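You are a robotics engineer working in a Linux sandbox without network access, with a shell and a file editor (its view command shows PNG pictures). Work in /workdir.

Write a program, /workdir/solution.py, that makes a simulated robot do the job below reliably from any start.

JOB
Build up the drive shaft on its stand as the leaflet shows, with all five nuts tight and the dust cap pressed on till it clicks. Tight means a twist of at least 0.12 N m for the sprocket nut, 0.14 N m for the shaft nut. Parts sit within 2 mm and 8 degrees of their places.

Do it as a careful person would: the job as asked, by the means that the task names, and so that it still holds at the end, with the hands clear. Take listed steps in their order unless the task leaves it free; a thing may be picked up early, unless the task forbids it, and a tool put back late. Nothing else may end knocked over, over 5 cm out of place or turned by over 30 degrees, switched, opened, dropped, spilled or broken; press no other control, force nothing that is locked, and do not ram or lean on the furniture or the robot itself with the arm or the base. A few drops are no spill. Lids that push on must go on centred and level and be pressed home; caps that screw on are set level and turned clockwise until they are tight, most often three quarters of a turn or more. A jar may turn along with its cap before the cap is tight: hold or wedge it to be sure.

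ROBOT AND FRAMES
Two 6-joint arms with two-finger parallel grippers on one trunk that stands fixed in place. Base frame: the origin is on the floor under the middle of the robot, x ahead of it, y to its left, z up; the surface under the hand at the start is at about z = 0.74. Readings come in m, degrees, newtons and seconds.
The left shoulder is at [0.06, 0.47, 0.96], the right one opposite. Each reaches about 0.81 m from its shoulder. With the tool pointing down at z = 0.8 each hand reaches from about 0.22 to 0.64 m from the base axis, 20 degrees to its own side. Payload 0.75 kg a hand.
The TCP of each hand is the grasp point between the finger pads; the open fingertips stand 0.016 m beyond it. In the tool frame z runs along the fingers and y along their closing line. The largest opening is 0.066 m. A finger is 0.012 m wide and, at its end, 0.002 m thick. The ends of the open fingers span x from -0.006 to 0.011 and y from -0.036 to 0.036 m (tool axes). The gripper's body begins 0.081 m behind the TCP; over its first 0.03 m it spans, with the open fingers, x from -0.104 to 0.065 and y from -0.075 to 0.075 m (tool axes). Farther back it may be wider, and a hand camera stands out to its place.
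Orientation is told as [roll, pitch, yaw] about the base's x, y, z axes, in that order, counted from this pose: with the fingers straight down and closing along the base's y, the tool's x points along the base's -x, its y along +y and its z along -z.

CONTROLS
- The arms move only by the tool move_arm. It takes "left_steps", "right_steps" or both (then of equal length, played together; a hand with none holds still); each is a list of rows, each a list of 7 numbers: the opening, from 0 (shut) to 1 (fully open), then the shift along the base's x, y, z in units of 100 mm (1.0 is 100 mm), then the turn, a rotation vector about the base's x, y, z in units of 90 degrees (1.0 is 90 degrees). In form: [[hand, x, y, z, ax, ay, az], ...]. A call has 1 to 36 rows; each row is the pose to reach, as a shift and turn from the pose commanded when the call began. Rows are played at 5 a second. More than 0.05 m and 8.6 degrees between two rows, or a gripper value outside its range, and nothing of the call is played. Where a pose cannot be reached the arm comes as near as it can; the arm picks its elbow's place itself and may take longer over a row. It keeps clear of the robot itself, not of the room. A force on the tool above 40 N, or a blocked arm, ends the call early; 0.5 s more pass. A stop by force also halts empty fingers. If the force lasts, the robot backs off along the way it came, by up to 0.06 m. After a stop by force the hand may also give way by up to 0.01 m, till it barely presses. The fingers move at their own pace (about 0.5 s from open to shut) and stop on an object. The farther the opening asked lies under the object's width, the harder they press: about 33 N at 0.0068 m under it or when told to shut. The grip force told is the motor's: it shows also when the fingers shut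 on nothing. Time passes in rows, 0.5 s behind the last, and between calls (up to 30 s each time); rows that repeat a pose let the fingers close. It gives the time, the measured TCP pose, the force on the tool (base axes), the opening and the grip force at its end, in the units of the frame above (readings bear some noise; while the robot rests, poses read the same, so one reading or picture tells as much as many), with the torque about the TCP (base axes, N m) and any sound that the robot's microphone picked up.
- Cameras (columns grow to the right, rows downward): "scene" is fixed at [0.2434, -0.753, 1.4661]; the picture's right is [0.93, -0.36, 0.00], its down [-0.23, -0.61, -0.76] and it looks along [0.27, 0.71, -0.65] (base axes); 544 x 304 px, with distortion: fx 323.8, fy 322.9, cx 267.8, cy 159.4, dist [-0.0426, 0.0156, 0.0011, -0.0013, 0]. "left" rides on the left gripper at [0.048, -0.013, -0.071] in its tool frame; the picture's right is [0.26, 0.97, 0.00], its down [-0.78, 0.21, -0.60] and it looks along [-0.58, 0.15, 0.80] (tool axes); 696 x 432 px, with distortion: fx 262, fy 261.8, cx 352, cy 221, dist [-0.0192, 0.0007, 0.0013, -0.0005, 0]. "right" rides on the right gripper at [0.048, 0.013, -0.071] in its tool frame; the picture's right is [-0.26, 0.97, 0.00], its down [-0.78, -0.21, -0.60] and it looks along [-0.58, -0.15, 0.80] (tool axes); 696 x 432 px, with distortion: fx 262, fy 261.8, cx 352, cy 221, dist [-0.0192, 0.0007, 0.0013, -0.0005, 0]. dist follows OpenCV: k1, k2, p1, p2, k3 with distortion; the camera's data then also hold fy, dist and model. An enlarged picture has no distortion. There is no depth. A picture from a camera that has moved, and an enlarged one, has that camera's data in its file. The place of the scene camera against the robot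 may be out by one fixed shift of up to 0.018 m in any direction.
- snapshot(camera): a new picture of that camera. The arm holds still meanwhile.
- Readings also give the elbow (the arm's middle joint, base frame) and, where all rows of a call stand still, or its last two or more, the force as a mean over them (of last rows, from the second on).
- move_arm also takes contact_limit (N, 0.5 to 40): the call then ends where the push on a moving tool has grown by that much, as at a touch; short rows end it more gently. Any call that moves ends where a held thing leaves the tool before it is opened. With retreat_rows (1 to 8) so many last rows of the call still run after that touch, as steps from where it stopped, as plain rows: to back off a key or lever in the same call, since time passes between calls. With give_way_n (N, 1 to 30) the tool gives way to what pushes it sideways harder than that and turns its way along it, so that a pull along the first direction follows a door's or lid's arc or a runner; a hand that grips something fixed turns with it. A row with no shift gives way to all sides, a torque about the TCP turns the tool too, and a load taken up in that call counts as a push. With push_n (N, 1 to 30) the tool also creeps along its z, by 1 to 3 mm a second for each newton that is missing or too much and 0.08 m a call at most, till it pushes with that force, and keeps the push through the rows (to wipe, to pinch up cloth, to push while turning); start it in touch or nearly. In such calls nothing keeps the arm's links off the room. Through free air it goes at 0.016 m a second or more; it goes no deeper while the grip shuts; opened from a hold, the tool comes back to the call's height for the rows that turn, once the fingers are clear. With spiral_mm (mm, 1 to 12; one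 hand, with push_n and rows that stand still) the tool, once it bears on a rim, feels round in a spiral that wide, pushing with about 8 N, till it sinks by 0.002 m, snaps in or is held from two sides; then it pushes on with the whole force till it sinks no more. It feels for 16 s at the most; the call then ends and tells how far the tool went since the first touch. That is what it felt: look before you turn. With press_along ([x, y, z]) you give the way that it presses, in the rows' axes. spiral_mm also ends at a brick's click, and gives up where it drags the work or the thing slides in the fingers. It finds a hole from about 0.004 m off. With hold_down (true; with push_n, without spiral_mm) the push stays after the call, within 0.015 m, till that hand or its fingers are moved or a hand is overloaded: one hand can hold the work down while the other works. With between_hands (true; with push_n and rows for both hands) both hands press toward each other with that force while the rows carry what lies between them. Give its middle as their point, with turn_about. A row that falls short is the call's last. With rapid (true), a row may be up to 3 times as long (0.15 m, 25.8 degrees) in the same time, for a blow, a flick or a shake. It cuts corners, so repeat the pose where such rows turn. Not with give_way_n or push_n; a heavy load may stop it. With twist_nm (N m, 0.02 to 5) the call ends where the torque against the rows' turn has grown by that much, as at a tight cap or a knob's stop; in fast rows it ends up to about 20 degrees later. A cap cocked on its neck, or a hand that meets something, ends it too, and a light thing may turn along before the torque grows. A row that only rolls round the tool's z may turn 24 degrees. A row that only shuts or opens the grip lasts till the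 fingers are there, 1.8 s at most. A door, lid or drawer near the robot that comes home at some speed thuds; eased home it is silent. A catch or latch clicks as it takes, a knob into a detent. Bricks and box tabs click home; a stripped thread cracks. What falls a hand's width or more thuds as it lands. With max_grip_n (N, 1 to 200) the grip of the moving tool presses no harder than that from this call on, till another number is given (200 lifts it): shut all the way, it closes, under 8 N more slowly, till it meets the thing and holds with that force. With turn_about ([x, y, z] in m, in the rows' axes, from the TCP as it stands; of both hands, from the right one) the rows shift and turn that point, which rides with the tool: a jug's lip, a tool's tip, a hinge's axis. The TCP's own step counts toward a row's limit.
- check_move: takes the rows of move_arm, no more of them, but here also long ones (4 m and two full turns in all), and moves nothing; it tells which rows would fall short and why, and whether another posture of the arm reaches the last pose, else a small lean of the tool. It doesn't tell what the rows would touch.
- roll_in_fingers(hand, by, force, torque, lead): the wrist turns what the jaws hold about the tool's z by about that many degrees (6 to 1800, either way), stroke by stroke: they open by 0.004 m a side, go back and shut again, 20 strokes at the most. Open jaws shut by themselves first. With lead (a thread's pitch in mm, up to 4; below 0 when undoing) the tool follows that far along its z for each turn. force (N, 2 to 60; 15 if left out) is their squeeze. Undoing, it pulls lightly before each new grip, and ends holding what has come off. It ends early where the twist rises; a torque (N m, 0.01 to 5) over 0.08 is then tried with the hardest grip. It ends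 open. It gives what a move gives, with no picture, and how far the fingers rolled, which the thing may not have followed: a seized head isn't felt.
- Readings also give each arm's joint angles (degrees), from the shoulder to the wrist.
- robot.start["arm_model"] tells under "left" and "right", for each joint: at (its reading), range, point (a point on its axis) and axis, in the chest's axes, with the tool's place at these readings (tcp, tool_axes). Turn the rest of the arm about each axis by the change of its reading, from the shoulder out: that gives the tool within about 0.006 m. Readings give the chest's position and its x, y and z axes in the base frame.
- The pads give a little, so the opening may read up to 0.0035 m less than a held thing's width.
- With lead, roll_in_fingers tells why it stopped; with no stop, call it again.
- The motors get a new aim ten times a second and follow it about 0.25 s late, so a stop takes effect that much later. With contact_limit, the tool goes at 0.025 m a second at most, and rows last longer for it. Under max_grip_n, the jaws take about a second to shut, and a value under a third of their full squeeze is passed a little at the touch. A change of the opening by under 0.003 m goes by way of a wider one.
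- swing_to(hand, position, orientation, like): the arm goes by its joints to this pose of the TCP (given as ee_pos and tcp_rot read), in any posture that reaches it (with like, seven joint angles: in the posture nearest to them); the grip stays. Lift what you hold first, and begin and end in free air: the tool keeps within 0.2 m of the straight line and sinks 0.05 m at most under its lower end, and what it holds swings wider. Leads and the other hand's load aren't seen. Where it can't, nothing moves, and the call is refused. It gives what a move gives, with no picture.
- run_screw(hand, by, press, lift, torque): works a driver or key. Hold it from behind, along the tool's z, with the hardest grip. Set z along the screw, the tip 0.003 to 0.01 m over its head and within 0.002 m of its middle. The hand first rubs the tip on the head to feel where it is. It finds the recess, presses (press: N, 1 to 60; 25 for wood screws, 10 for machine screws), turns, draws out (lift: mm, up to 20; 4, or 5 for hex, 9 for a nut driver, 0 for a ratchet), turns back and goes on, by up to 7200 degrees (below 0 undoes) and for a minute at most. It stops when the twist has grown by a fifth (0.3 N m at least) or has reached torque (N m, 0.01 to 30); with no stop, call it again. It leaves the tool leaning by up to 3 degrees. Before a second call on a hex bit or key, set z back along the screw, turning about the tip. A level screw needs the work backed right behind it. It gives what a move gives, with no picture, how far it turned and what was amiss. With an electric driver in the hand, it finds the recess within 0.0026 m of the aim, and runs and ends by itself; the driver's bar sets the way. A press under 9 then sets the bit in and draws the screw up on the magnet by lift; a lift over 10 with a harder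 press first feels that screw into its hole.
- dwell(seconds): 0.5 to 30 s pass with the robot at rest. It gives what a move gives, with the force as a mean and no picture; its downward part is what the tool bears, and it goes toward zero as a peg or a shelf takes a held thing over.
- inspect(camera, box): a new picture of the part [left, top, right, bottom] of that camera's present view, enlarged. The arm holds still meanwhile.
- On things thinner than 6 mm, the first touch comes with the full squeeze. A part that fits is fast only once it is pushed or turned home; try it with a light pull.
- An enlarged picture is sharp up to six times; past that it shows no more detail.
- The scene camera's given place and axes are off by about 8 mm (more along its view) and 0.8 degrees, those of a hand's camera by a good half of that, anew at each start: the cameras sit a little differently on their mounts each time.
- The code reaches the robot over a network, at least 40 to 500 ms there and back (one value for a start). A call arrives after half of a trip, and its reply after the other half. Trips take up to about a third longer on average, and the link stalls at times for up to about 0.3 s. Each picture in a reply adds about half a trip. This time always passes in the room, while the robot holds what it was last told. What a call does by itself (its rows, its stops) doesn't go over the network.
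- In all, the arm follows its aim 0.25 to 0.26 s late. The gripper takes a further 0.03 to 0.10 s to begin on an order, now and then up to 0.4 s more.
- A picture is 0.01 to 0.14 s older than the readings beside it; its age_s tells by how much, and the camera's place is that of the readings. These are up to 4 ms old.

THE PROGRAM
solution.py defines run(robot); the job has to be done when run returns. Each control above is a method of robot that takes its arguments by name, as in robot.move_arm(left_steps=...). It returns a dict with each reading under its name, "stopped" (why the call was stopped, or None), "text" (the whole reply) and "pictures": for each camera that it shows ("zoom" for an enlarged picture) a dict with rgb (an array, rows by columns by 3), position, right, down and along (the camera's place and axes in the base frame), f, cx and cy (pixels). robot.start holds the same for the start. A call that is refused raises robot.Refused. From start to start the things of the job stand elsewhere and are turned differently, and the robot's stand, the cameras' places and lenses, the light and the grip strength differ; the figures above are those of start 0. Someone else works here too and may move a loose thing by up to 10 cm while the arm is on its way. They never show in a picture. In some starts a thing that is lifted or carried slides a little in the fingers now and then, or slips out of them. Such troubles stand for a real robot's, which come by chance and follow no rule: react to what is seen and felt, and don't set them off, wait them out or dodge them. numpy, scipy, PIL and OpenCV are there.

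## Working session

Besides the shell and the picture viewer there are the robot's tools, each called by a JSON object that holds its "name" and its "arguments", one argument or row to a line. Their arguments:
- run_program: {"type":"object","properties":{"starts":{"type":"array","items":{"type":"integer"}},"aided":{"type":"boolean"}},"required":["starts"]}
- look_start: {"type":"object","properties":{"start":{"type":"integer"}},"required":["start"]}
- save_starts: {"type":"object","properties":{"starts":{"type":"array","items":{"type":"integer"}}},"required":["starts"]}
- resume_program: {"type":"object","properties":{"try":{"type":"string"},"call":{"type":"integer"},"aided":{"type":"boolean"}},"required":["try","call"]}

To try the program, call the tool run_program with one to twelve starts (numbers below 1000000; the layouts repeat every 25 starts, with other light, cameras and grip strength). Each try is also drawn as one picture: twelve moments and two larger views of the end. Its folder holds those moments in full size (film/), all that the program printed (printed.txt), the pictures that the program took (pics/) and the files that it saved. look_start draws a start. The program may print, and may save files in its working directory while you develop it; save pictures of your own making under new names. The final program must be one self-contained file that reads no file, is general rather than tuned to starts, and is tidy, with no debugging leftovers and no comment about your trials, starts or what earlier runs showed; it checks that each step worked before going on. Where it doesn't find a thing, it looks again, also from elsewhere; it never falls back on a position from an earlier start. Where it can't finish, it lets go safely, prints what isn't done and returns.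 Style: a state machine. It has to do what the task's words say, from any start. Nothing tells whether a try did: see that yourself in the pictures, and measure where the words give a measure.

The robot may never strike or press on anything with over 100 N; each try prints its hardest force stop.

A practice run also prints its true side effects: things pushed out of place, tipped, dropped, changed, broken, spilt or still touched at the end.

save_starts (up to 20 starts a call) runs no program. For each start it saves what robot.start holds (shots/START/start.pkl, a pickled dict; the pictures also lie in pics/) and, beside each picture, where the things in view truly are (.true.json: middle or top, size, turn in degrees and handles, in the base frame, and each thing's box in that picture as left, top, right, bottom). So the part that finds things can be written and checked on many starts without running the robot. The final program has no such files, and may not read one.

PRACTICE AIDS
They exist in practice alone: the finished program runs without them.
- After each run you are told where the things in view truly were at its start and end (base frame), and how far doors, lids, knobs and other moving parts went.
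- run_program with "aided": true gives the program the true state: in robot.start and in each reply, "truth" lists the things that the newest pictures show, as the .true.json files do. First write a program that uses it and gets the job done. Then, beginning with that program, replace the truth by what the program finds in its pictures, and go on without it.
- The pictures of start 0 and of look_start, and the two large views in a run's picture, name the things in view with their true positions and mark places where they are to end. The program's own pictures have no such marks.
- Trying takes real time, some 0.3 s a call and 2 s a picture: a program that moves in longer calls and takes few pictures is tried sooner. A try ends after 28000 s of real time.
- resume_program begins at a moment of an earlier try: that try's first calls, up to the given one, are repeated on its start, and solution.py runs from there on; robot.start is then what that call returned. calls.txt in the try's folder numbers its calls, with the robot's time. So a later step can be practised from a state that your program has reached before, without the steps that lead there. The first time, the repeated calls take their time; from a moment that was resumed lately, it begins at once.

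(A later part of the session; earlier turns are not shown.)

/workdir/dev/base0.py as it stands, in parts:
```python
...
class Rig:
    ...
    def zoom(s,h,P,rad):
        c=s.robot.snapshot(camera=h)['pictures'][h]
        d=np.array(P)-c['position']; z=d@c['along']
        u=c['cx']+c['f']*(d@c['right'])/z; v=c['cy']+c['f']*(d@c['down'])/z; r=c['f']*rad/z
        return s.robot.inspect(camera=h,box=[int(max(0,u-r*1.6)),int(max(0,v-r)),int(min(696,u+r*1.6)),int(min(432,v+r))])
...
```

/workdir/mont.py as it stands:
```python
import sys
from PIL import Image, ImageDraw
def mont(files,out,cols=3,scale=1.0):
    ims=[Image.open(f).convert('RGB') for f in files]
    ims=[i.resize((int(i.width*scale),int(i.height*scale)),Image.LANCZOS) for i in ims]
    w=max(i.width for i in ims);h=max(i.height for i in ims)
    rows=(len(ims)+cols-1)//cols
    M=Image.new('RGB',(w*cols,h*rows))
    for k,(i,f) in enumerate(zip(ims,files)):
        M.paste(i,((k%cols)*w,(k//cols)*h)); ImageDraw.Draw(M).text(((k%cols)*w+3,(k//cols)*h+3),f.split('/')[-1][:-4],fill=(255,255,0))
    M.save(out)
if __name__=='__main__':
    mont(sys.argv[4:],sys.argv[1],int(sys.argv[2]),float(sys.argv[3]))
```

{"name": "run_program", "arguments": {
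  "starts": [1]
}}

```text
start 1: the program ran to its end; ended at 31 s after 41 calls; force stops 0; side effects: none; picture: runs/006_start1/film.png
truly, at the start (base frame, m): ball bearing middle [0.644, 0.163, 0.752], turned 20.0 degrees; short spacer middle [0.638, 0.247, 0.752], turned -53.0 degrees; red disc hub middle [0.545, 0.261, 0.762], turned -66.0 degrees; brake disc middle [0.584, 0.44, 0.758], turned 42.0 degrees; clamp plate middle [0.282, 0.149, 0.754], turned -166.0 degrees; long spacer middle [0.319, 0.237, 0.762], turned 161.0 degrees; ball bearing middle [0.338, 0.345, 0.757], turned -149.0 degrees; short spacer middle [0.446, 0.25, 0.757], turned 123.0 degrees; blue sprocket hub middle [0.607, -0.052, 0.762], turned 102.0 degrees; chain sprocket middle [0.591, -0.239, 0.758], turned 54.0 degrees; shaft washer middle [0.34, -0.059, 0.76], turned -99.0 degrees; sprocket nut middle [0.641, 0.06, 0.752], turned 99.0 degrees; sprocket nut middle [0.379, 0.11, 0.763], turned -96.0 degrees; sprocket nut middle [0.447, -0.129, 0.763], turned -73.0 degrees; sprocket nut middle [0.389, 0.012, 0.763], turned 102.0 degrees; shaft nut middle [0.283, -0.149, 0.751], turned 35.0 degrees
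truly, at the end (base frame, m): ball bearing middle [0.644, 0.163, 0.752], turned 20.0 degrees; short spacer middle [0.638, 0.247, 0.752], turned -53.0 degrees; red disc hub middle [0.545, 0.261, 0.762], turned -66.0 degrees; brake disc middle [0.584, 0.44, 0.758], turned 42.0 degrees; clamp plate middle [0.282, 0.149, 0.754], turned -166.0 degrees; long spacer middle [0.319, 0.237, 0.762], turned 161.0 degrees; ball bearing middle [0.338, 0.345, 0.757], turned -149.0 degrees; short spacer middle [0.446, 0.25, 0.757], turned 123.0 degrees; blue sprocket hub middle [0.607, -0.052, 0.762], turned 102.0 degrees; chain sprocket middle [0.591, -0.239, 0.758], turned 54.0 degrees; shaft washer middle [0.34, -0.059, 0.76], turned -99.0 degrees; sprocket nut middle [0.641, 0.06, 0.752], turned 99.0 degrees; sprocket nut middle [0.379, 0.11, 0.763], turned -96.0 degrees; sprocket nut middle [0.447, -0.129, 0.763], turned -73.0 degrees; sprocket nut middle [0.389, 0.012, 0.763], turned 102.0 degrees; shaft nut middle [0.283, -0.149, 0.751], turned 35.0 degrees
 4.7 [0.3839, 0.1975, 0.976] [-0.4, 0.7, -40.2] F [-4.9, 4.9, -1.6] T [-0.08, -0.09, 0.02] gap 0.0659 0.0 [39.9, 14.4, 0.0, 87.2, 0.4, 79.2, -0.5] None
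 8.3 [0.4402, 0.1494, 0.9596] [0.2, -10.3, -40.2] F [-1.2, 2.3, 0.4] T [0.09, 0.14, 0.0] gap 0.0659 0.1 [40.2, 22.0, 0.0, 79.5, -0.2, 68.2, 0.0] None
 12.0 [0.5008, 0.0998, 0.978] [0.1, -35.1, -40.2] F [0.5, -1.9, 1.7] T [0.15, 0.11, 0.0] gap 0.0659 0.1 [40.0, 22.5, 0.0, 81.5, 0.1, 40.9, -0.3] None
 15.2 [0.5005, 0.1005, 0.9602] [-0.1, -42.4, -39.8] F [5.6, -4.9, -2.2] T [-0.01, 0.01, 0.01] gap 0.0659 0.0 [40.0, 20.7, 0.0, 91.2, 0.0, 25.8, 0.1] None
 19.7 [0.4201, 0.1195, 1.0031] [-0.2, -0.1, -39.7] F [-2.2, 1.8, -0.2] T [0.16, 0.04, 0.02] gap 0.0659 0.1 [44.2, 30.3, 0.0, 57.1, 0.1, 92.6, 4.4] None
 22.8 [0.3008, -0.0603, 1.051] [-0.8, -55.2, 52.9] F [4.0, 6.5, 0.9] T [-0.17, 0.09, -0.09] gap 0.0659 0.0 [63.6, -5.5, 0.0, 114.9, -31.4, 18.7, 36.2] None
 27.5 [0.4194, 0.1172, 0.9953] [0.6, -0.1, 49.9] F [5.3, -5.3, 2.7] T [0.14, 0.15, 0.02] gap 0.0659 0.0 [44.5, 31.0, 0.0, 57.4, 0.0, 92.2, 94.3] None
 29.9 [0.4194, 0.1173, 0.995] [0.6, -0.1, 50.1] F [1.4, -1.2, 0.4] T [-0.09, 0.02, 0.03] gap 0.0194 0.1 [44.5, 31.0, 0.0, 57.4, 0.0, 92.1, 94.5] None
```

```bash
cd /workdir; R=$(ls -d runs/* | tail -1); F=($(ls $R/pics/*.png | grep -v /000_)); echo ${#F[@]}; python3 mont.py /tmp/m.png 4 0.7 ${F[@]:0:16};  python3 mont.py /tmp/m2.png 3 0.9 ${F[@]:16:9}
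```

```text
25
```

View /tmp/m.png

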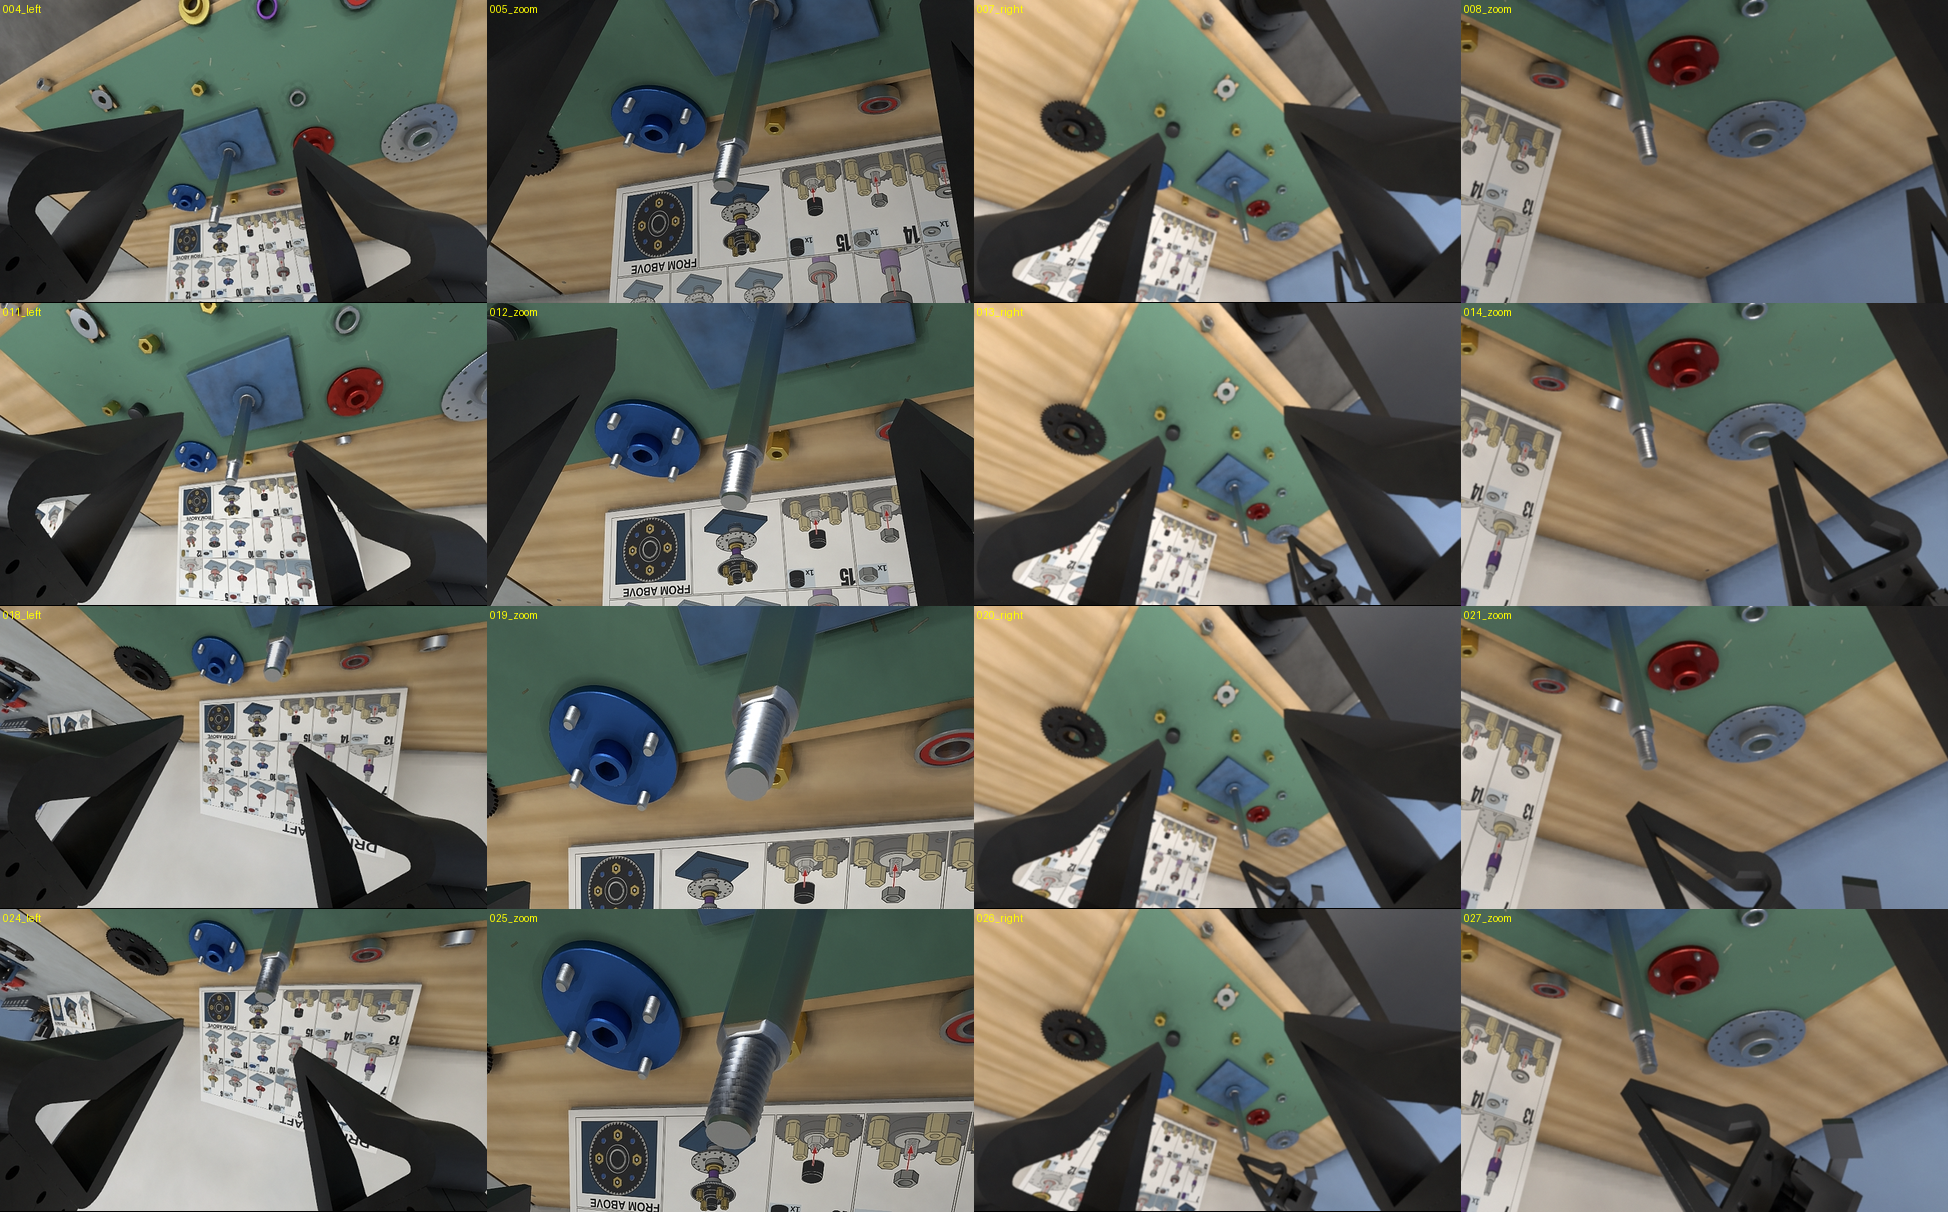

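View /tmp/m2.png

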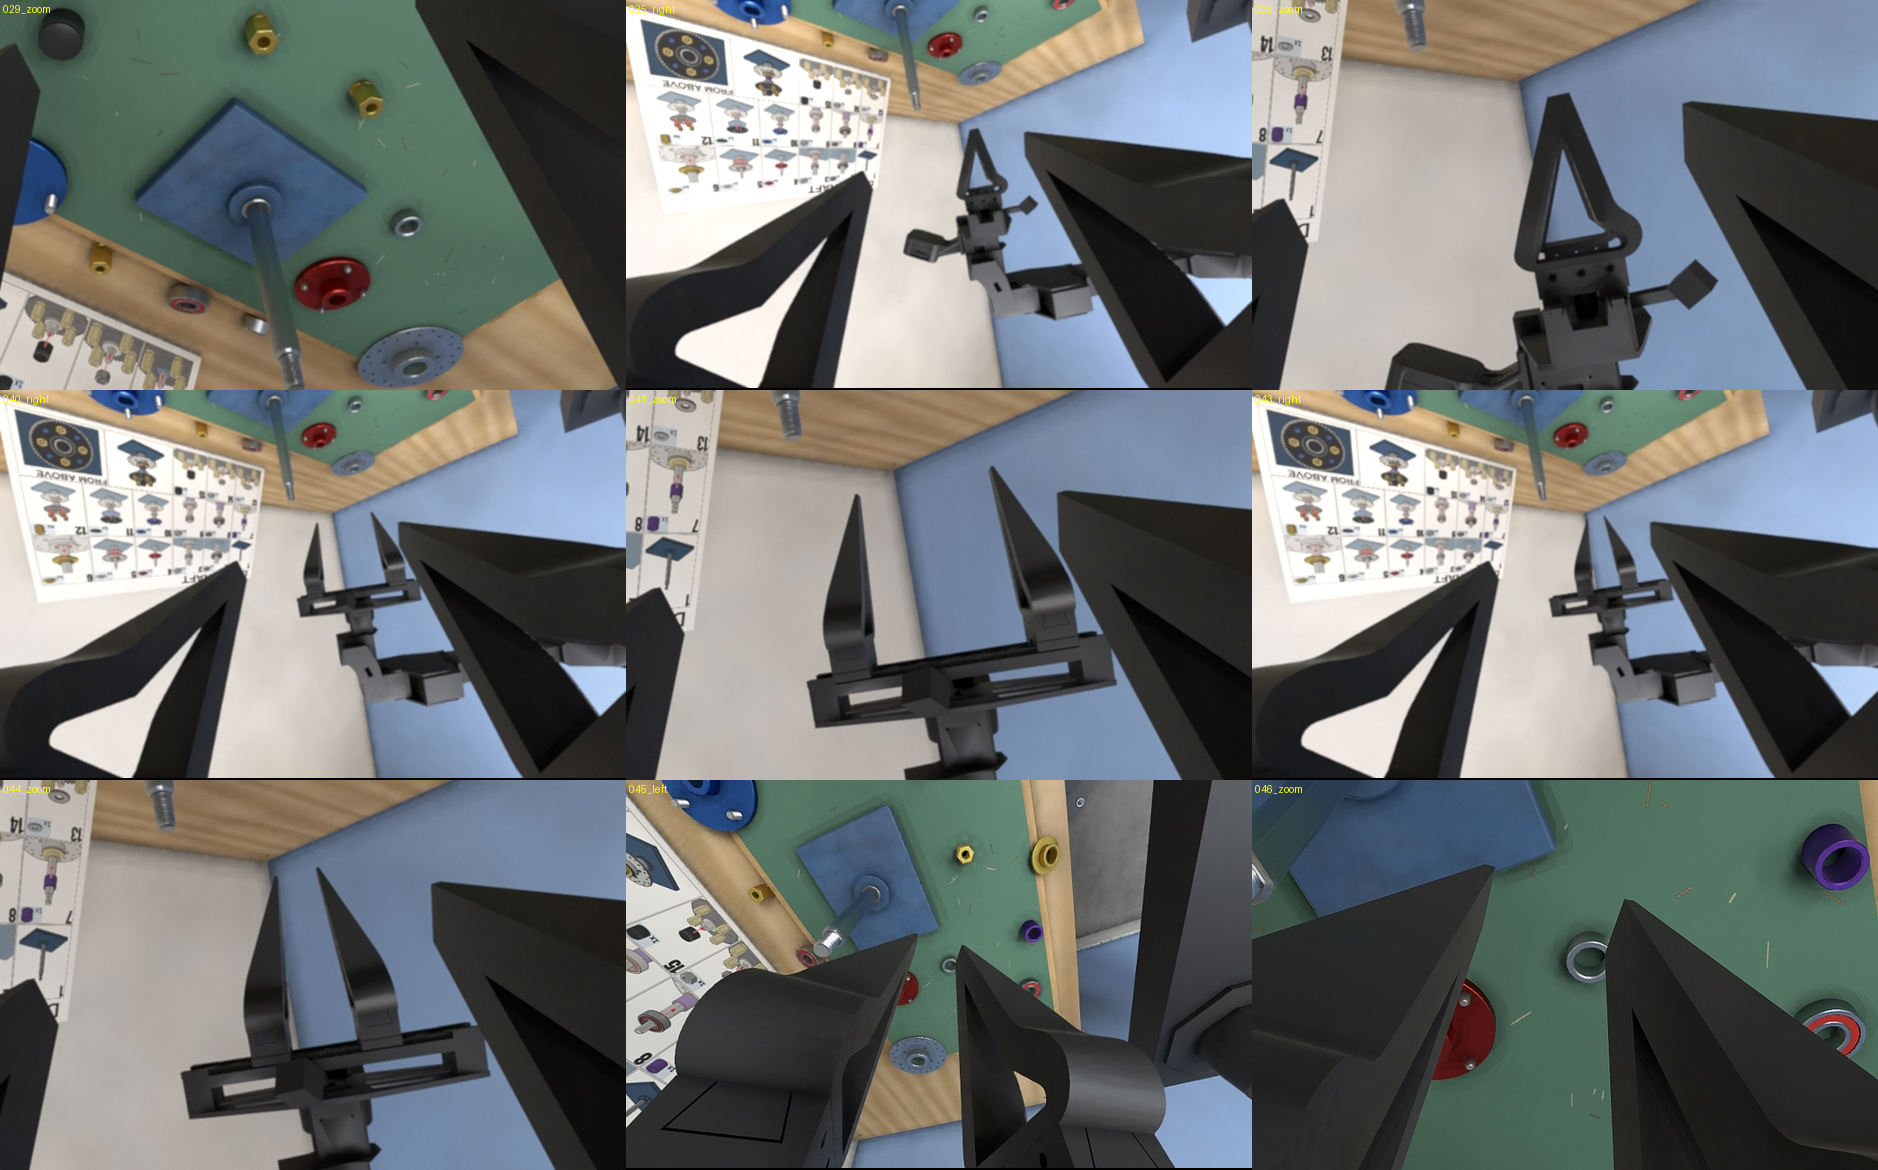

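```bash
cd /workdir; cat > /tmp/crop.py <<'E'
import sys
from PIL import Image
# crop.py out scale file:x0,y0,x1,y1 ...
out=sys.argv[1]; sc=float(sys.argv[2]); ims=[]
for a in sys.argv[3:]:
    f,b=a.split(':'); b=[int(x) for x in b.split(',')]
    i=Image.open(f).convert('RGB').crop(b); ims.append(i.resize((int(i.width*sc),int(i.height*sc)),Image.BICUBIC))
W=0;x=y=0;rh=0;pos=[]
for i in ims:
    if x+i.width>1800: x=0;y+=rh;rh=0
    pos.append((x,y)); x+=i.width; rh=max(rh,i.height); W=max(W,x)
M=Image.new('RGB',(W,y+rh))
for i,p in zip(ims,pos): M.paste(i,p)
M.save(out)
E
cp /tmp/crop.py dev/crop.py; R=runs/006_start1/pics; Q=runs/005_start1/pics; python3 dev/crop.py /tmp/m.png 2.5 $R/019_zoom.png:290,60,490,290 $R/025_zoom.png:280,100,500,360 $R/005_zoom.png:300,0,460,290 $Q/016_zoom.png:270,170,410,310 $Q/004_zoom.png:220,120,450,350 $Q/010_zoom.png:250,160,420,330
```

```text
(no output)
```

View /tmp/m.png

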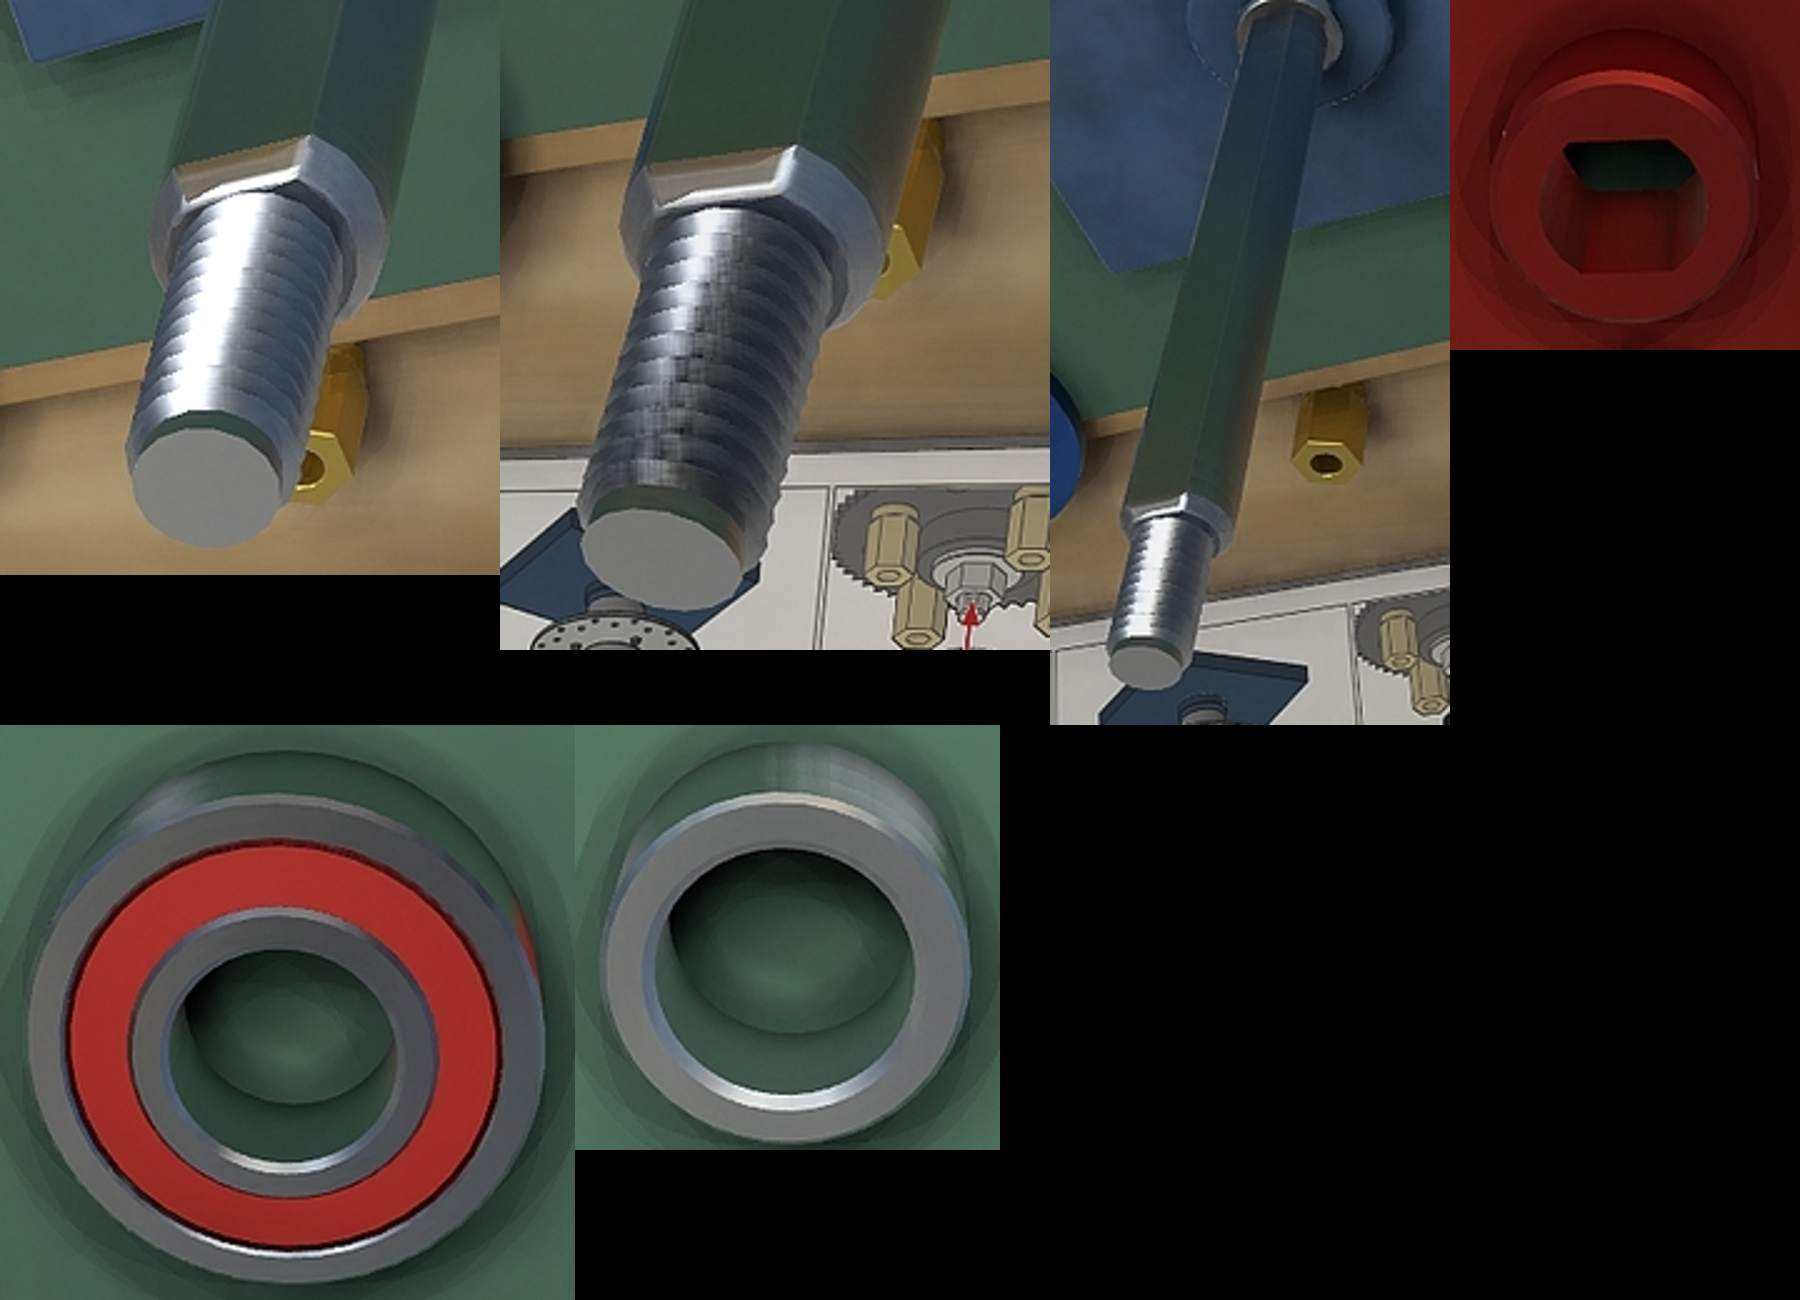

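```bash
cd /workdir; mkdir -p src; cat > src/a_geom.py <<'E'
import itertools
import math

import cv2
import numpy as np
from scipy import ndimage
from scipy.spatial.transform import Rotation

MM = 0.001
DEG = math.pi / 180
UP = np.array([0.0, 0.0, 1.0])


# ----------------------------------------------------------------------------
# Geometry: poses are 4 x 4 matrices, lengths in metres, angles in radians
# ----------------------------------------------------------------------------

def pose(R=None, p=(0, 0, 0)):
    T = np.eye(4)
    if R is not None:
        T[:3, :3] = R
    T[:3, 3] = p
    return T


def inv(T):
    return pose(T[:3, :3].T, -T[:3, :3].T @ T[:3, 3])


def carry(T, points):
    return np.asarray(points) @ T[:3, :3].T + T[:3, 3]


def turn(vector):
    return cv2.Rodrigues(np.array(vector, float))[0]


def turn_vector(R):
    return Rotation.from_matrix(R).as_rotvec()


def turn_z(angle):
    return turn([0, 0, angle])


def unit(v):
    return v / np.maximum(np.linalg.norm(v, axis=-1, keepdims=True), 1e-12)


def norm(v):
    return float(np.linalg.norm(v))


def wrap(angle, period=2 * math.pi):
    return (angle + period / 2) % period - period / 2


def angle_between(a, b):
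    return math.atan2(norm(np.cross(a, b)), float(np.dot(a, b)))


def swing(a, b):
    """The least rotation that takes direction a to direction b."""
    axis = np.cross(a, b)
    if norm(axis) < 1e-9:
        axis = np.cross(a, [0.6, 0.8, 0.0])
    return turn(unit(axis) * angle_between(a, b))


def heading(v):
    return math.atan2(v[1], v[0])


def along(azimuth):
    return np.array([math.cos(azimuth), math.sin(azimuth), 0.0])


def nudged(T, step):
    """T shifted by step[:3] and turned about its own origin by step[3:] (outer axes)."""
    return pose(turn(step[3:]) @ T[:3, :3], T[:3, 3] + step[:3])


def shifted(T, shift):
    return pose(T[:3, :3], T[:3, 3] + shift)


def difference(T, origin):
    """The step that nudges origin into T."""
    return np.r_[T[:3, 3] - origin[:3, 3], turn_vector(T[:3, :3] @ origin[:3, :3].T)]


def turned_about(T, point, vector):
    R = turn(vector)
    return pose(R @ T[:3, :3], point + R @ (T[:3, 3] - point))


def skew(v):
    return np.array([[0, -v[2], v[1]], [v[2], 0, -v[0]], [-v[1], v[0], 0]])
E
cat > src/b_model.py <<'E'


# ----------------------------------------------------------------------------
# Shape models: the edges a camera can see and the solids that hide them
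# ----------------------------------------------------------------------------

class Convex:
    """Half-spaces n.x <= d (rows n, d), cut by an upright cylinder (x, y, radius) if one is given."""

    def __init__(self, planes=(), drum=None):
        self.planes = np.array(planes, float).reshape(-1, 4)
        self.drum = drum

    def span(self, start, ray, margin):
        """Where each line start + s * ray enters and leaves the body grown by margin."""
        enter, leave = np.full(len(start), -1e9), np.full(len(start), 1e9)
        if len(self.planes):
            room = self.planes[:, 3] + margin - start @ self.planes[:, :3].T
            rate = ray @ self.planes[:, :3].T
            rate[np.abs(rate) < 1e-12] = 1e-12
            enter = np.where(rate < 0, room / rate, -1e9).max(1)
            leave = np.where(rate > 0, room / rate, 1e9).min(1)
        if self.drum is not None:
            offset = start[:, :2] - self.drum[:2]
            a = (ray[:, :2] ** 2).sum(1) + 1e-14
            b = (offset * ray[:, :2]).sum(1)
            square = b * b - a * ((offset ** 2).sum(1) - (self.drum[2] + margin) ** 2)
            root = np.sqrt(np.maximum(square, 0))
            enter = np.where(square > 0, np.maximum(enter, (-b - root) / a), 1e9)
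            leave = np.minimum(leave, (-b + root) / a)
        return enter, leave


class Outline:
    """A convex cross-section in mm: a circle, a polygon given by its flats, or a circle with flats."""

    def __init__(self, radius=None, flats=(), at=(0, 0)):
        self.radius, self.flats, self.at = radius, list(flats), np.array(at, float)

    def grown(self, by):
        radius = None if self.radius is None else self.radius + by
        return Outline(radius, [(a, d + by) for a, d in self.flats], self.at)

    def corners(self):
        if self.radius is not None:
            spread = [(a, math.acos(d / self.radius)) for a, d in self.flats]
            return np.array([self.radius * along(a + s * w)[:2] for a, w in spread for s in (-1, 1)]
                            ).reshape(-1, 2) + self.at
        pairs = zip(self.flats, self.flats[1:] + self.flats[:1])
        return np.array([np.linalg.solve([along(a)[:2], along(b)[:2]], [d, e])
                         for (a, d), (b, e) in pairs]) + self.at

    def arc_at(self, angles):
        """Which of these directions lead to the round part of the outline."""
        keep = np.ones(np.shape(angles), bool)
        for a, d in self.flats:
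            keep &= self.radius * np.cos(angles - a) < d
        return keep

    def convex(self, low=None, high=None):
        planes = [[*along(a), (d + along(a)[:2] @ self.at) * MM] for a, d in self.flats]
        if low is not None:
            planes += [[0, 0, -1, -low * MM], [0, 0, 1, high * MM]]
        return Convex(planes, None if self.radius is None else np.r_[self.at, self.radius] * MM)


def hexagon(across_flats):
    return Outline(flats=[(k * math.pi / 3, across_flats / 2) for k in range(6)])


def two_flats(diameter, across_flats):
    return Outline(diameter / 2, [(0, across_flats / 2), (math.pi, across_flats / 2)])


def rectangle(x, y):
    return Outline(flats=[(k * math.pi / 2, (x, y)[k % 2] / 2) for k in range(4)])


class Shape:
    """Built in mm about an upright z axis; kept in metres."""

    def __init__(self, spacing=1.8):
        self.spacing = spacing
        self.points, self.tangents = np.zeros((0, 3)), np.zeros((0, 3))
        self.walls, self.solids = [], []

    def add(self, points, tangents):
        self.points = np.vstack([self.points, np.asarray(points) * MM])
        self.tangents = np.vstack([self.tangents, unit(np.asarray(tangents, float))])

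    def line(self, a, b, count=None):
        a, b = np.array(a, float), np.array(b, float)
        count = count or int(np.clip(norm(b - a) / self.spacing, 2, 24))
        self.add(a + np.outer((np.arange(count) + 0.5) / count, b - a), np.tile(b - a, (count, 1)))

    def rim(self, outline, z):
        corners = [[*c, z] for c in outline.corners()]
        if outline.radius is None:
            sides = zip(corners, corners[1:] + corners[:1])
        else:
            sides = zip(corners[::2], corners[1::2])
            count = int(np.clip(2 * math.pi * outline.radius / self.spacing, 10, 60))
            a = (np.arange(count) + 0.5) * 2 * math.pi / count
            a = a[outline.arc_at(a)]
            ring = outline.at + outline.radius * np.c_[np.cos(a), np.sin(a)]
            self.add(np.c_[ring, np.full(len(a), z)], np.c_[-np.sin(a), np.cos(a), 0 * a])
        for a, b in sides:
            self.line(a, b)

    def wall(self, outline, low, high):
        for corner in outline.corners():
            self.line([*corner, low], [*corner, high])
        if outline.radius is not None:
            count = int(np.clip((high - low) / self.spacing, 2, 24))
            self.walls.append((outline, low + (high - low) * (np.arange(count) + 0.5) / count))

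    def solid(self, outline, low, high, bore=None):
        self.solids.append((outline.convex(low, high), bore and bore.convex()))

    def block(self, outline, low, high, bore=None, bevel=0.0, under=0.0):
        """An upright prism with its top and bottom outer edges bevelled; the bore's rims are not added."""
        self.wall(outline, low + under, high - bevel)
        self.solid(outline, low + under, high - bevel, bore)
        self.rim(outline, high - bevel)
        self.rim(outline, low + under)
        if bevel:
            self.rim(outline.grown(-bevel), high)
            self.solid(outline.grown(-bevel), high - bevel, high, bore)
        if under:
            self.rim(outline.grown(-under), low)
            self.solid(outline.grown(-under), low, low + under, bore)

    def mouth(self, bore, z, sink=0.0):
        """The rims where a bore opens at height z; sink is its countersink, below zero at a bottom face."""
        self.rim(bore.grown(abs(sink)), z)
        if sink:
            self.rim(bore, z - sink)

    def edges(self, eye):
        """Edge points and their directions, with the round walls' silhouettes as seen from eye."""
        points, tangents = [self.points], [self.tangents]
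        for outline, heights in self.walls:
            offset = eye[:2] / MM - outline.at
            spread = math.acos(min(outline.radius / max(norm(offset), 1e-6), 1))
            for a in heading(offset) + np.array([-spread, spread]):
                if spread > 0 and outline.arc_at(a):
                    side = outline.at + outline.radius * along(a)[:2]
                    points.append(np.c_[np.tile(side, (len(heights), 1)), heights] * MM)
                    tangents.append(np.tile(UP, (len(heights), 1)))
        return np.vstack(points), np.vstack(tangents)

    def hides(self, points, eye, margin=-0.08 * MM):
        hidden = np.zeros(len(points), bool)
        ray = eye - points
        for body, bore in self.solids:
            enter, leave = body.span(points, ray, margin)
            enter, leave = np.maximum(enter, 0), np.minimum(leave, 1)
            hit = leave > enter
            if bore is not None and hit.any():
                first, last = bore.span(points, ray, -margin)
                hit &= (first > enter) | (last < leave)
            hidden |= hit
        return hidden
E
cat > src/d_fit.py <<'E'


# ----------------------------------------------------------------------------
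# Pictures, and fitting shapes to the edges in them
# ----------------------------------------------------------------------------

class Frame:
    """A pose to be fitted, with what is known of it beforehand (shift and turn, outer axes)."""

    def __init__(self, T, shift=0.0, tilt=0.0, spin=None, height=None):
        self.T, self.prior = T.copy(), T.copy()
        spread = np.array([shift, shift, shift if height is None else height,
                           tilt, tilt, tilt if spin is None else spin])
        self.free = bool(spread.any())
        self.weight = np.diag(1 / np.maximum(spread, 1e-6) ** 2)
        self.covariance = np.diag(spread ** 2)


class Body:
    """A shape that rides on a frame. One that is not matched only hides others, by its margin."""

    def __init__(self, shape, frame, offset=None, matched=True, margin=-0.08 * MM):
        self.shape, self.frame, self.matched, self.margin = shape, frame, matched, margin
        self.offset = np.eye(4) if offset is None else offset

    @property
    def T(self):
        return self.frame.T @ self.offset


class View:
    """A picture whose camera (axes right, down, along) rides on a frame."""

    def __init__(self, picture, frame, offset=None):
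        self.rgb = np.ascontiguousarray(picture["rgb"])
        self.frame = frame
        self.offset = np.eye(4) if offset is None else offset
        self.f = np.array([picture["f"], picture.get("fy", picture["f"])], float)
        self.centre = np.array([picture["cx"], picture["cy"]], float)
        self.dist = np.array(picture.get("dist", np.zeros(5)), float)
        self.size = np.array(self.rgb.shape[1::-1])
        self.tensors = {}

    @property
    def T(self):
        return self.frame.T @ self.offset

    def distortion(self, xy):
        k1, k2, p1, p2, k3 = self.dist
        x, y = xy[..., 0], xy[..., 1]
        r2 = np.minimum(x * x + y * y, 4)
        bend = r2 * (k1 + r2 * (k2 + r2 * k3))
        return np.stack([x * bend + 2 * p1 * x * y + p2 * (r2 + 2 * x * x),
                         y * bend + 2 * p2 * x * y + p1 * (r2 + 2 * y * y)], -1)

    def project(self, points):
        local = carry(inv(self.T), points)
        xy = local[..., :2] / np.maximum(local[..., 2:], 1e-3)
        if self.dist.any():
            xy = xy + self.distortion(xy)
        return xy * self.f + self.centre

    def rays(self, pixels):
        seen = xy = (np.asarray(pixels, float) - self.centre) / self.f
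        for _ in range(4):
            xy = seen - self.distortion(xy)
        return unit(np.concatenate([xy, np.ones_like(xy[..., :1])], -1)) @ self.T[:3, :3].T

    def on_level(self, pixels, height):
        rays, eye = self.rays(pixels), self.T[:3, 3]
        return eye + rays * (height - eye[2]) / np.minimum(rays[..., 2:], -1e-3)

    def inside(self, pixels, border=3):
        return ((pixels > border) & (pixels < self.size - 1 - border)).all(-1)

    def scale_at(self, point):
        """Pixels to the metre at this point."""
        return self.f[0] / max(carry(inv(self.T), point)[2], 0.02)

    def sample(self, image, pixels):
        grid = np.asarray(pixels, np.float32).reshape(len(pixels), -1, 2)
        return cv2.remap(image, grid, None, cv2.INTER_LINEAR, borderMode=cv2.BORDER_REPLICATE)

    def tensor(self, blur):
        """Products of the colour gradients (xx, xy, yy), in units of the picture's grain."""
        if blur not in self.tensors:
            image = cv2.GaussianBlur(np.log(self.rgb.astype(np.float32) + 30), (0, 0), blur)
            gx, gy = (cv2.Scharr(image, cv2.CV_32F, *order, scale=blur / 32) for order in ((1, 0), (0, 1)))
            tensor = np.dstack([(gx * gx).sum(2), (gx * gy).sum(2), (gy * gy).sum(2)])
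            grain = np.percentile((tensor[..., 0] + tensor[..., 2])[::4, ::4], 40)
            self.tensors[blur] = tensor / (4 * grain + 0.008 ** 2)
        return self.tensors[blur]

    def edge_strength(self, pixels, normals, blur):
        """How strong an edge runs across each normal; pixels is (points, samples, 2)."""
        xx, xy, yy = np.moveaxis(self.sample(self.tensor(blur), pixels), -1, 0)
        nx, ny = normals[:, :1], normals[:, 1:]
        across = nx * nx * xx + 2 * nx * ny * xy + ny * ny * yy
        return np.sqrt(np.maximum(across - 4 * (xx + yy - across), 0))


def visible_edges(view, body, bodies):
    """A body's edge points that the view can see: points, pixels, picture normals, gradients."""
    camera, T = view.T, body.T
    eye = camera[:3, 3]
    points, tangents = body.shape.edges(carry(inv(T), eye))
    points, tangents = carry(T, points), tangents @ T[:3, :3].T
    keep = view.inside(view.project(points)) & ((points - eye) @ camera[:3, 2] > 0.02)
    keep &= np.abs((unit(points - eye) * tangents).sum(1)) < 0.98
    for other in bodies:
        if keep.any():
            back = inv(other.T)
            keep[keep] = ~other.shape.hides(carry(back, points[keep]), carry(back, eye), other.margin)
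    points, tangents = points[keep], tangents[keep]
    pixels = view.project(points)
    run = unit(view.project(points + 1e-4 * tangents) - pixels)
    normals = np.c_[-run[:, 1], run[:, 0]]
    local = carry(inv(camera), points)
    scaled = normals * view.f
    gradient = np.c_[scaled, -(scaled * local[:, :2]).sum(1) / local[:, 2]] / local[:, 2:]
    return points, pixels, normals, gradient @ camera[:3, :3].T


def edges_across(view, pixels, normals, reach, count=5):
    """The strongest edges within reach pixels along each normal: their offsets and strengths (0 to 1)."""
    blur = 0.8 if reach < 9 else 1.3 if reach < 25 else 2.2
    stride = 0.5 if reach < 9 else 1.0
    steps = np.arange(-math.ceil(reach) - 1, math.ceil(reach) + 1.1, stride)
    grid = pixels[:, None] + normals[:, None] * steps[None, :, None]
    profile = view.edge_strength(grid, normals, blur) * view.inside(grid, 1)
    before, here, after = profile[:, :-2], profile[:, 1:-1], profile[:, 2:]
    peaks = np.where((here > before) & (here >= after), here, 0)
    places = steps[1:-1] + stride * 0.5 * (before - after) / np.minimum(before - 2 * here + after, -1e-6)
    best = np.argsort(-peaks, 1)[:, :count]
    strength = np.take_along_axis(peaks, best, 1)
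    return np.take_along_axis(places, best, 1), strength ** 2 / (strength ** 2 + 3 * strength + 2)


def pose_jacobian(points, gradient, frame):
    return np.c_[gradient, np.cross(points - frame.T[:3, 3], gradient)]


def fit(views, bodies, reaches, ties=()):
    """Moves the free frames till the bodies' edges lie on the pictures' edges.

    One round is made for each reach (how far to search, in metres at the body). A tie
    (frame, other, relative pose, spreads) holds two frames softly together.
    """
    frames = list({id(x.frame): x.frame for x in [*views, *bodies] if x.frame.free}.values())
    slot = {id(frame): slice(6 * k, 6 * k + 6) for k, frame in enumerate(frames)}
    size = 6 * len(frames)
    for reach in reaches:
        rows = []
        for view, body in itertools.product(views, bodies):
            if not body.matched or not (body.frame.free or view.frame.free) or body.frame is view.frame:
                continue
            points, pixels, normals, gradient = visible_edges(view, body, bodies)
            if len(points) == 0:
                continue
            scale = view.scale_at(points.mean(0))
            span = float(np.clip(reach * scale, 2.5, 70))
            J = np.zeros((len(points), size))
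            for frame, sign in ((body.frame, 1), (view.frame, -1)):
                if frame.free:
                    J[:, slot[id(frame)]] += sign * pose_jacobian(points, gradient, frame)
            floor = max(0.6, 0.07 * MM * scale)
            rows.append((J, *edges_across(view, pixels, normals, span),
                         np.tile([span, floor], (len(points), 1))))
        if not rows:
            return
        J, places, strength, widths = (np.vstack(column) for column in zip(*rows))
        prior, pull = prior_terms(frames, slot, ties)
        step = np.zeros(size)
        for share in np.geomspace(0.45, 0.16, 7):
            width = np.maximum(widths[:, :1] * share, widths[:, 1:])
            match = strength * np.exp(-0.5 * ((places - (J @ step)[:, None]) / width) ** 2)
            match /= (match.sum(1, keepdims=True) + 0.12) * (2.0 * width) ** 2
            information = prior + J.T @ (J * match.sum(1, keepdims=True))
            step = np.linalg.solve(information, pull + J.T @ (match * places).sum(1))
        covariance = np.linalg.inv(information)
        for frame in frames:
            where = slot[id(frame)]
            frame.T, frame.covariance = nudged(frame.T, step[where]), covariance[where, where]


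def prior_terms(frames, slot, ties):
    size = 6 * len(frames)
    prior, pull = np.zeros((size, size)), np.zeros(size)
    for frame in frames:
        where = slot[id(frame)]
        prior[where, where] = frame.weight
        pull[where] = frame.weight @ difference(frame.prior, frame.T)
    for frame, other, relative, spread in ties:
        wanted = other.T @ relative
        axes = np.kron(np.eye(2), other.T[:3, :3].T)
        J = np.zeros((6, size))
        if frame.free:
            J[:, slot[id(frame)]] = np.eye(6)
        if other.free:
            J[:, slot[id(other)]] = -np.eye(6)
            J[:3, slot[id(other)]][:, 3:] = skew(wanted[:3, 3] - other.T[:3, 3])
        J = axes @ J / np.asarray(spread)[:, None]
        prior += J.T @ J
        pull += J.T @ (axes @ difference(wanted, frame.T) / spread)
    return prior, pull


def agreement(views, body, bodies, tolerance=0.2 * MM):
    """How well a body's visible edges are borne out (0 to 1), and how many points say so."""
    marks = [np.zeros(0)]
    for view in views:
        points, pixels, normals, _ = visible_edges(view, body, bodies)
        if len(points):
            width = max(0.9, tolerance * view.scale_at(points.mean(0)))
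            places, strength = edges_across(view, pixels, normals, min(3 * width, 8.9))
            marks.append((strength * np.exp(-0.5 * (places / width) ** 2)).max(1))
    marks = np.concatenate(marks)
    return float(marks.sum() / (len(marks) + 5)), len(marks)
E
cat > dev/tools.py <<'E'
import json,glob,os,pickle,sys
from PIL import Image
def load_src(ns,pat='/workdir/src/[a-y]_*.py'):
    for f in sorted(glob.glob(pat)):
        exec(compile(open(f).read(),f,'exec'),ns)
load_src(globals())
np.set_printoptions(precision=3,suppress=True,linewidth=170)
def pic(path):
    if not path.endswith('.png'): path=glob.glob(path+'*.png')[0]
    d=json.load(open(path[:-4]+'.json')); d['rgb']=np.array(Image.open(path).convert('RGB')); return d
def camT(d):
    R=np.array([d['right'],d['down'],d['along']],float).T
    u,_,v=np.linalg.svd(R); return pose(u@v,d['position'])
def overlay(view,bodies,sc=2,crop=None,pad=25):
    im=cv2.resize(view.rgb,None,fx=sc,fy=sc,interpolation=cv2.INTER_CUBIC); allp=[]
    cols=[(255,0,255),(0,255,255),(255,255,0),(0,255,0),(255,128,0)]
    for k,b in enumerate([b for b in bodies if b.matched]):
        P,px,n,_=visible_edges(view,b,bodies); allp.append(px)
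        for p in px: cv2.circle(im,tuple(int(round(x)) for x in ((p+0.5)*sc-0.5)*16),12,cols[k%5],-1,cv2.LINE_AA,4)
    if crop:
        A=np.vstack(allp)
        if len(A):
            lo=np.maximum(A.min(0)-pad,0)*sc; hi=(A.max(0)+pad)*sc
            im=im[int(lo[1]):int(hi[1]),int(lo[0]):int(hi[0])]
    return im
def sheet(ims,out='/tmp/m.png',W=1800,labels=None):
    x=y=rh=0;pos=[];w=0
    for i in ims:
        if x+i.shape[1]>W and x>0: x=0;y+=rh;rh=0
        pos.append((x,y)); x+=i.shape[1]; rh=max(rh,i.shape[0]); w=max(w,x)
    M=np.zeros((y+rh,w,3),np.uint8)
    for k,(i,(x,y)) in enumerate(zip(ims,pos)):
        M[y:y+i.shape[0],x:x+i.shape[1]]=i
        if labels: cv2.putText(M,str(labels[k]),(x+3,y+14),0,0.45,(255,255,0),1,cv2.LINE_AA)
    Image.fromarray(M).save(out)
E
cat runs/005_start1/pics/004_zoom.json; cat runs/005_start1/pics/003_left.json
```

```text
{"position": [0.2869, 0.3332, 0.8818], "right": [-0.2621, 0.9649, -0.0138], "down": [0.7634, 0.216, 0.6087], "along": [0.5903, 0.1491, -0.7933], "f": 701.1, "cx": 350.3, "cy": 407.2, "age_s": 0.019}{"position": [0.287, 0.3332, 0.8819], "right": [-0.2622, 0.9649, -0.0139], "down": [0.7634, 0.2161, 0.6087], "along": [0.5904, 0.1491, -0.7932], "f": 262.0, "cx": 352.0, "cy": 221.0, "fy": 261.8, "dist": [-0.0192, 0.0007, 0.0013, -0.0005, 0], "model": "radial", "age_s": 0.022}
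```

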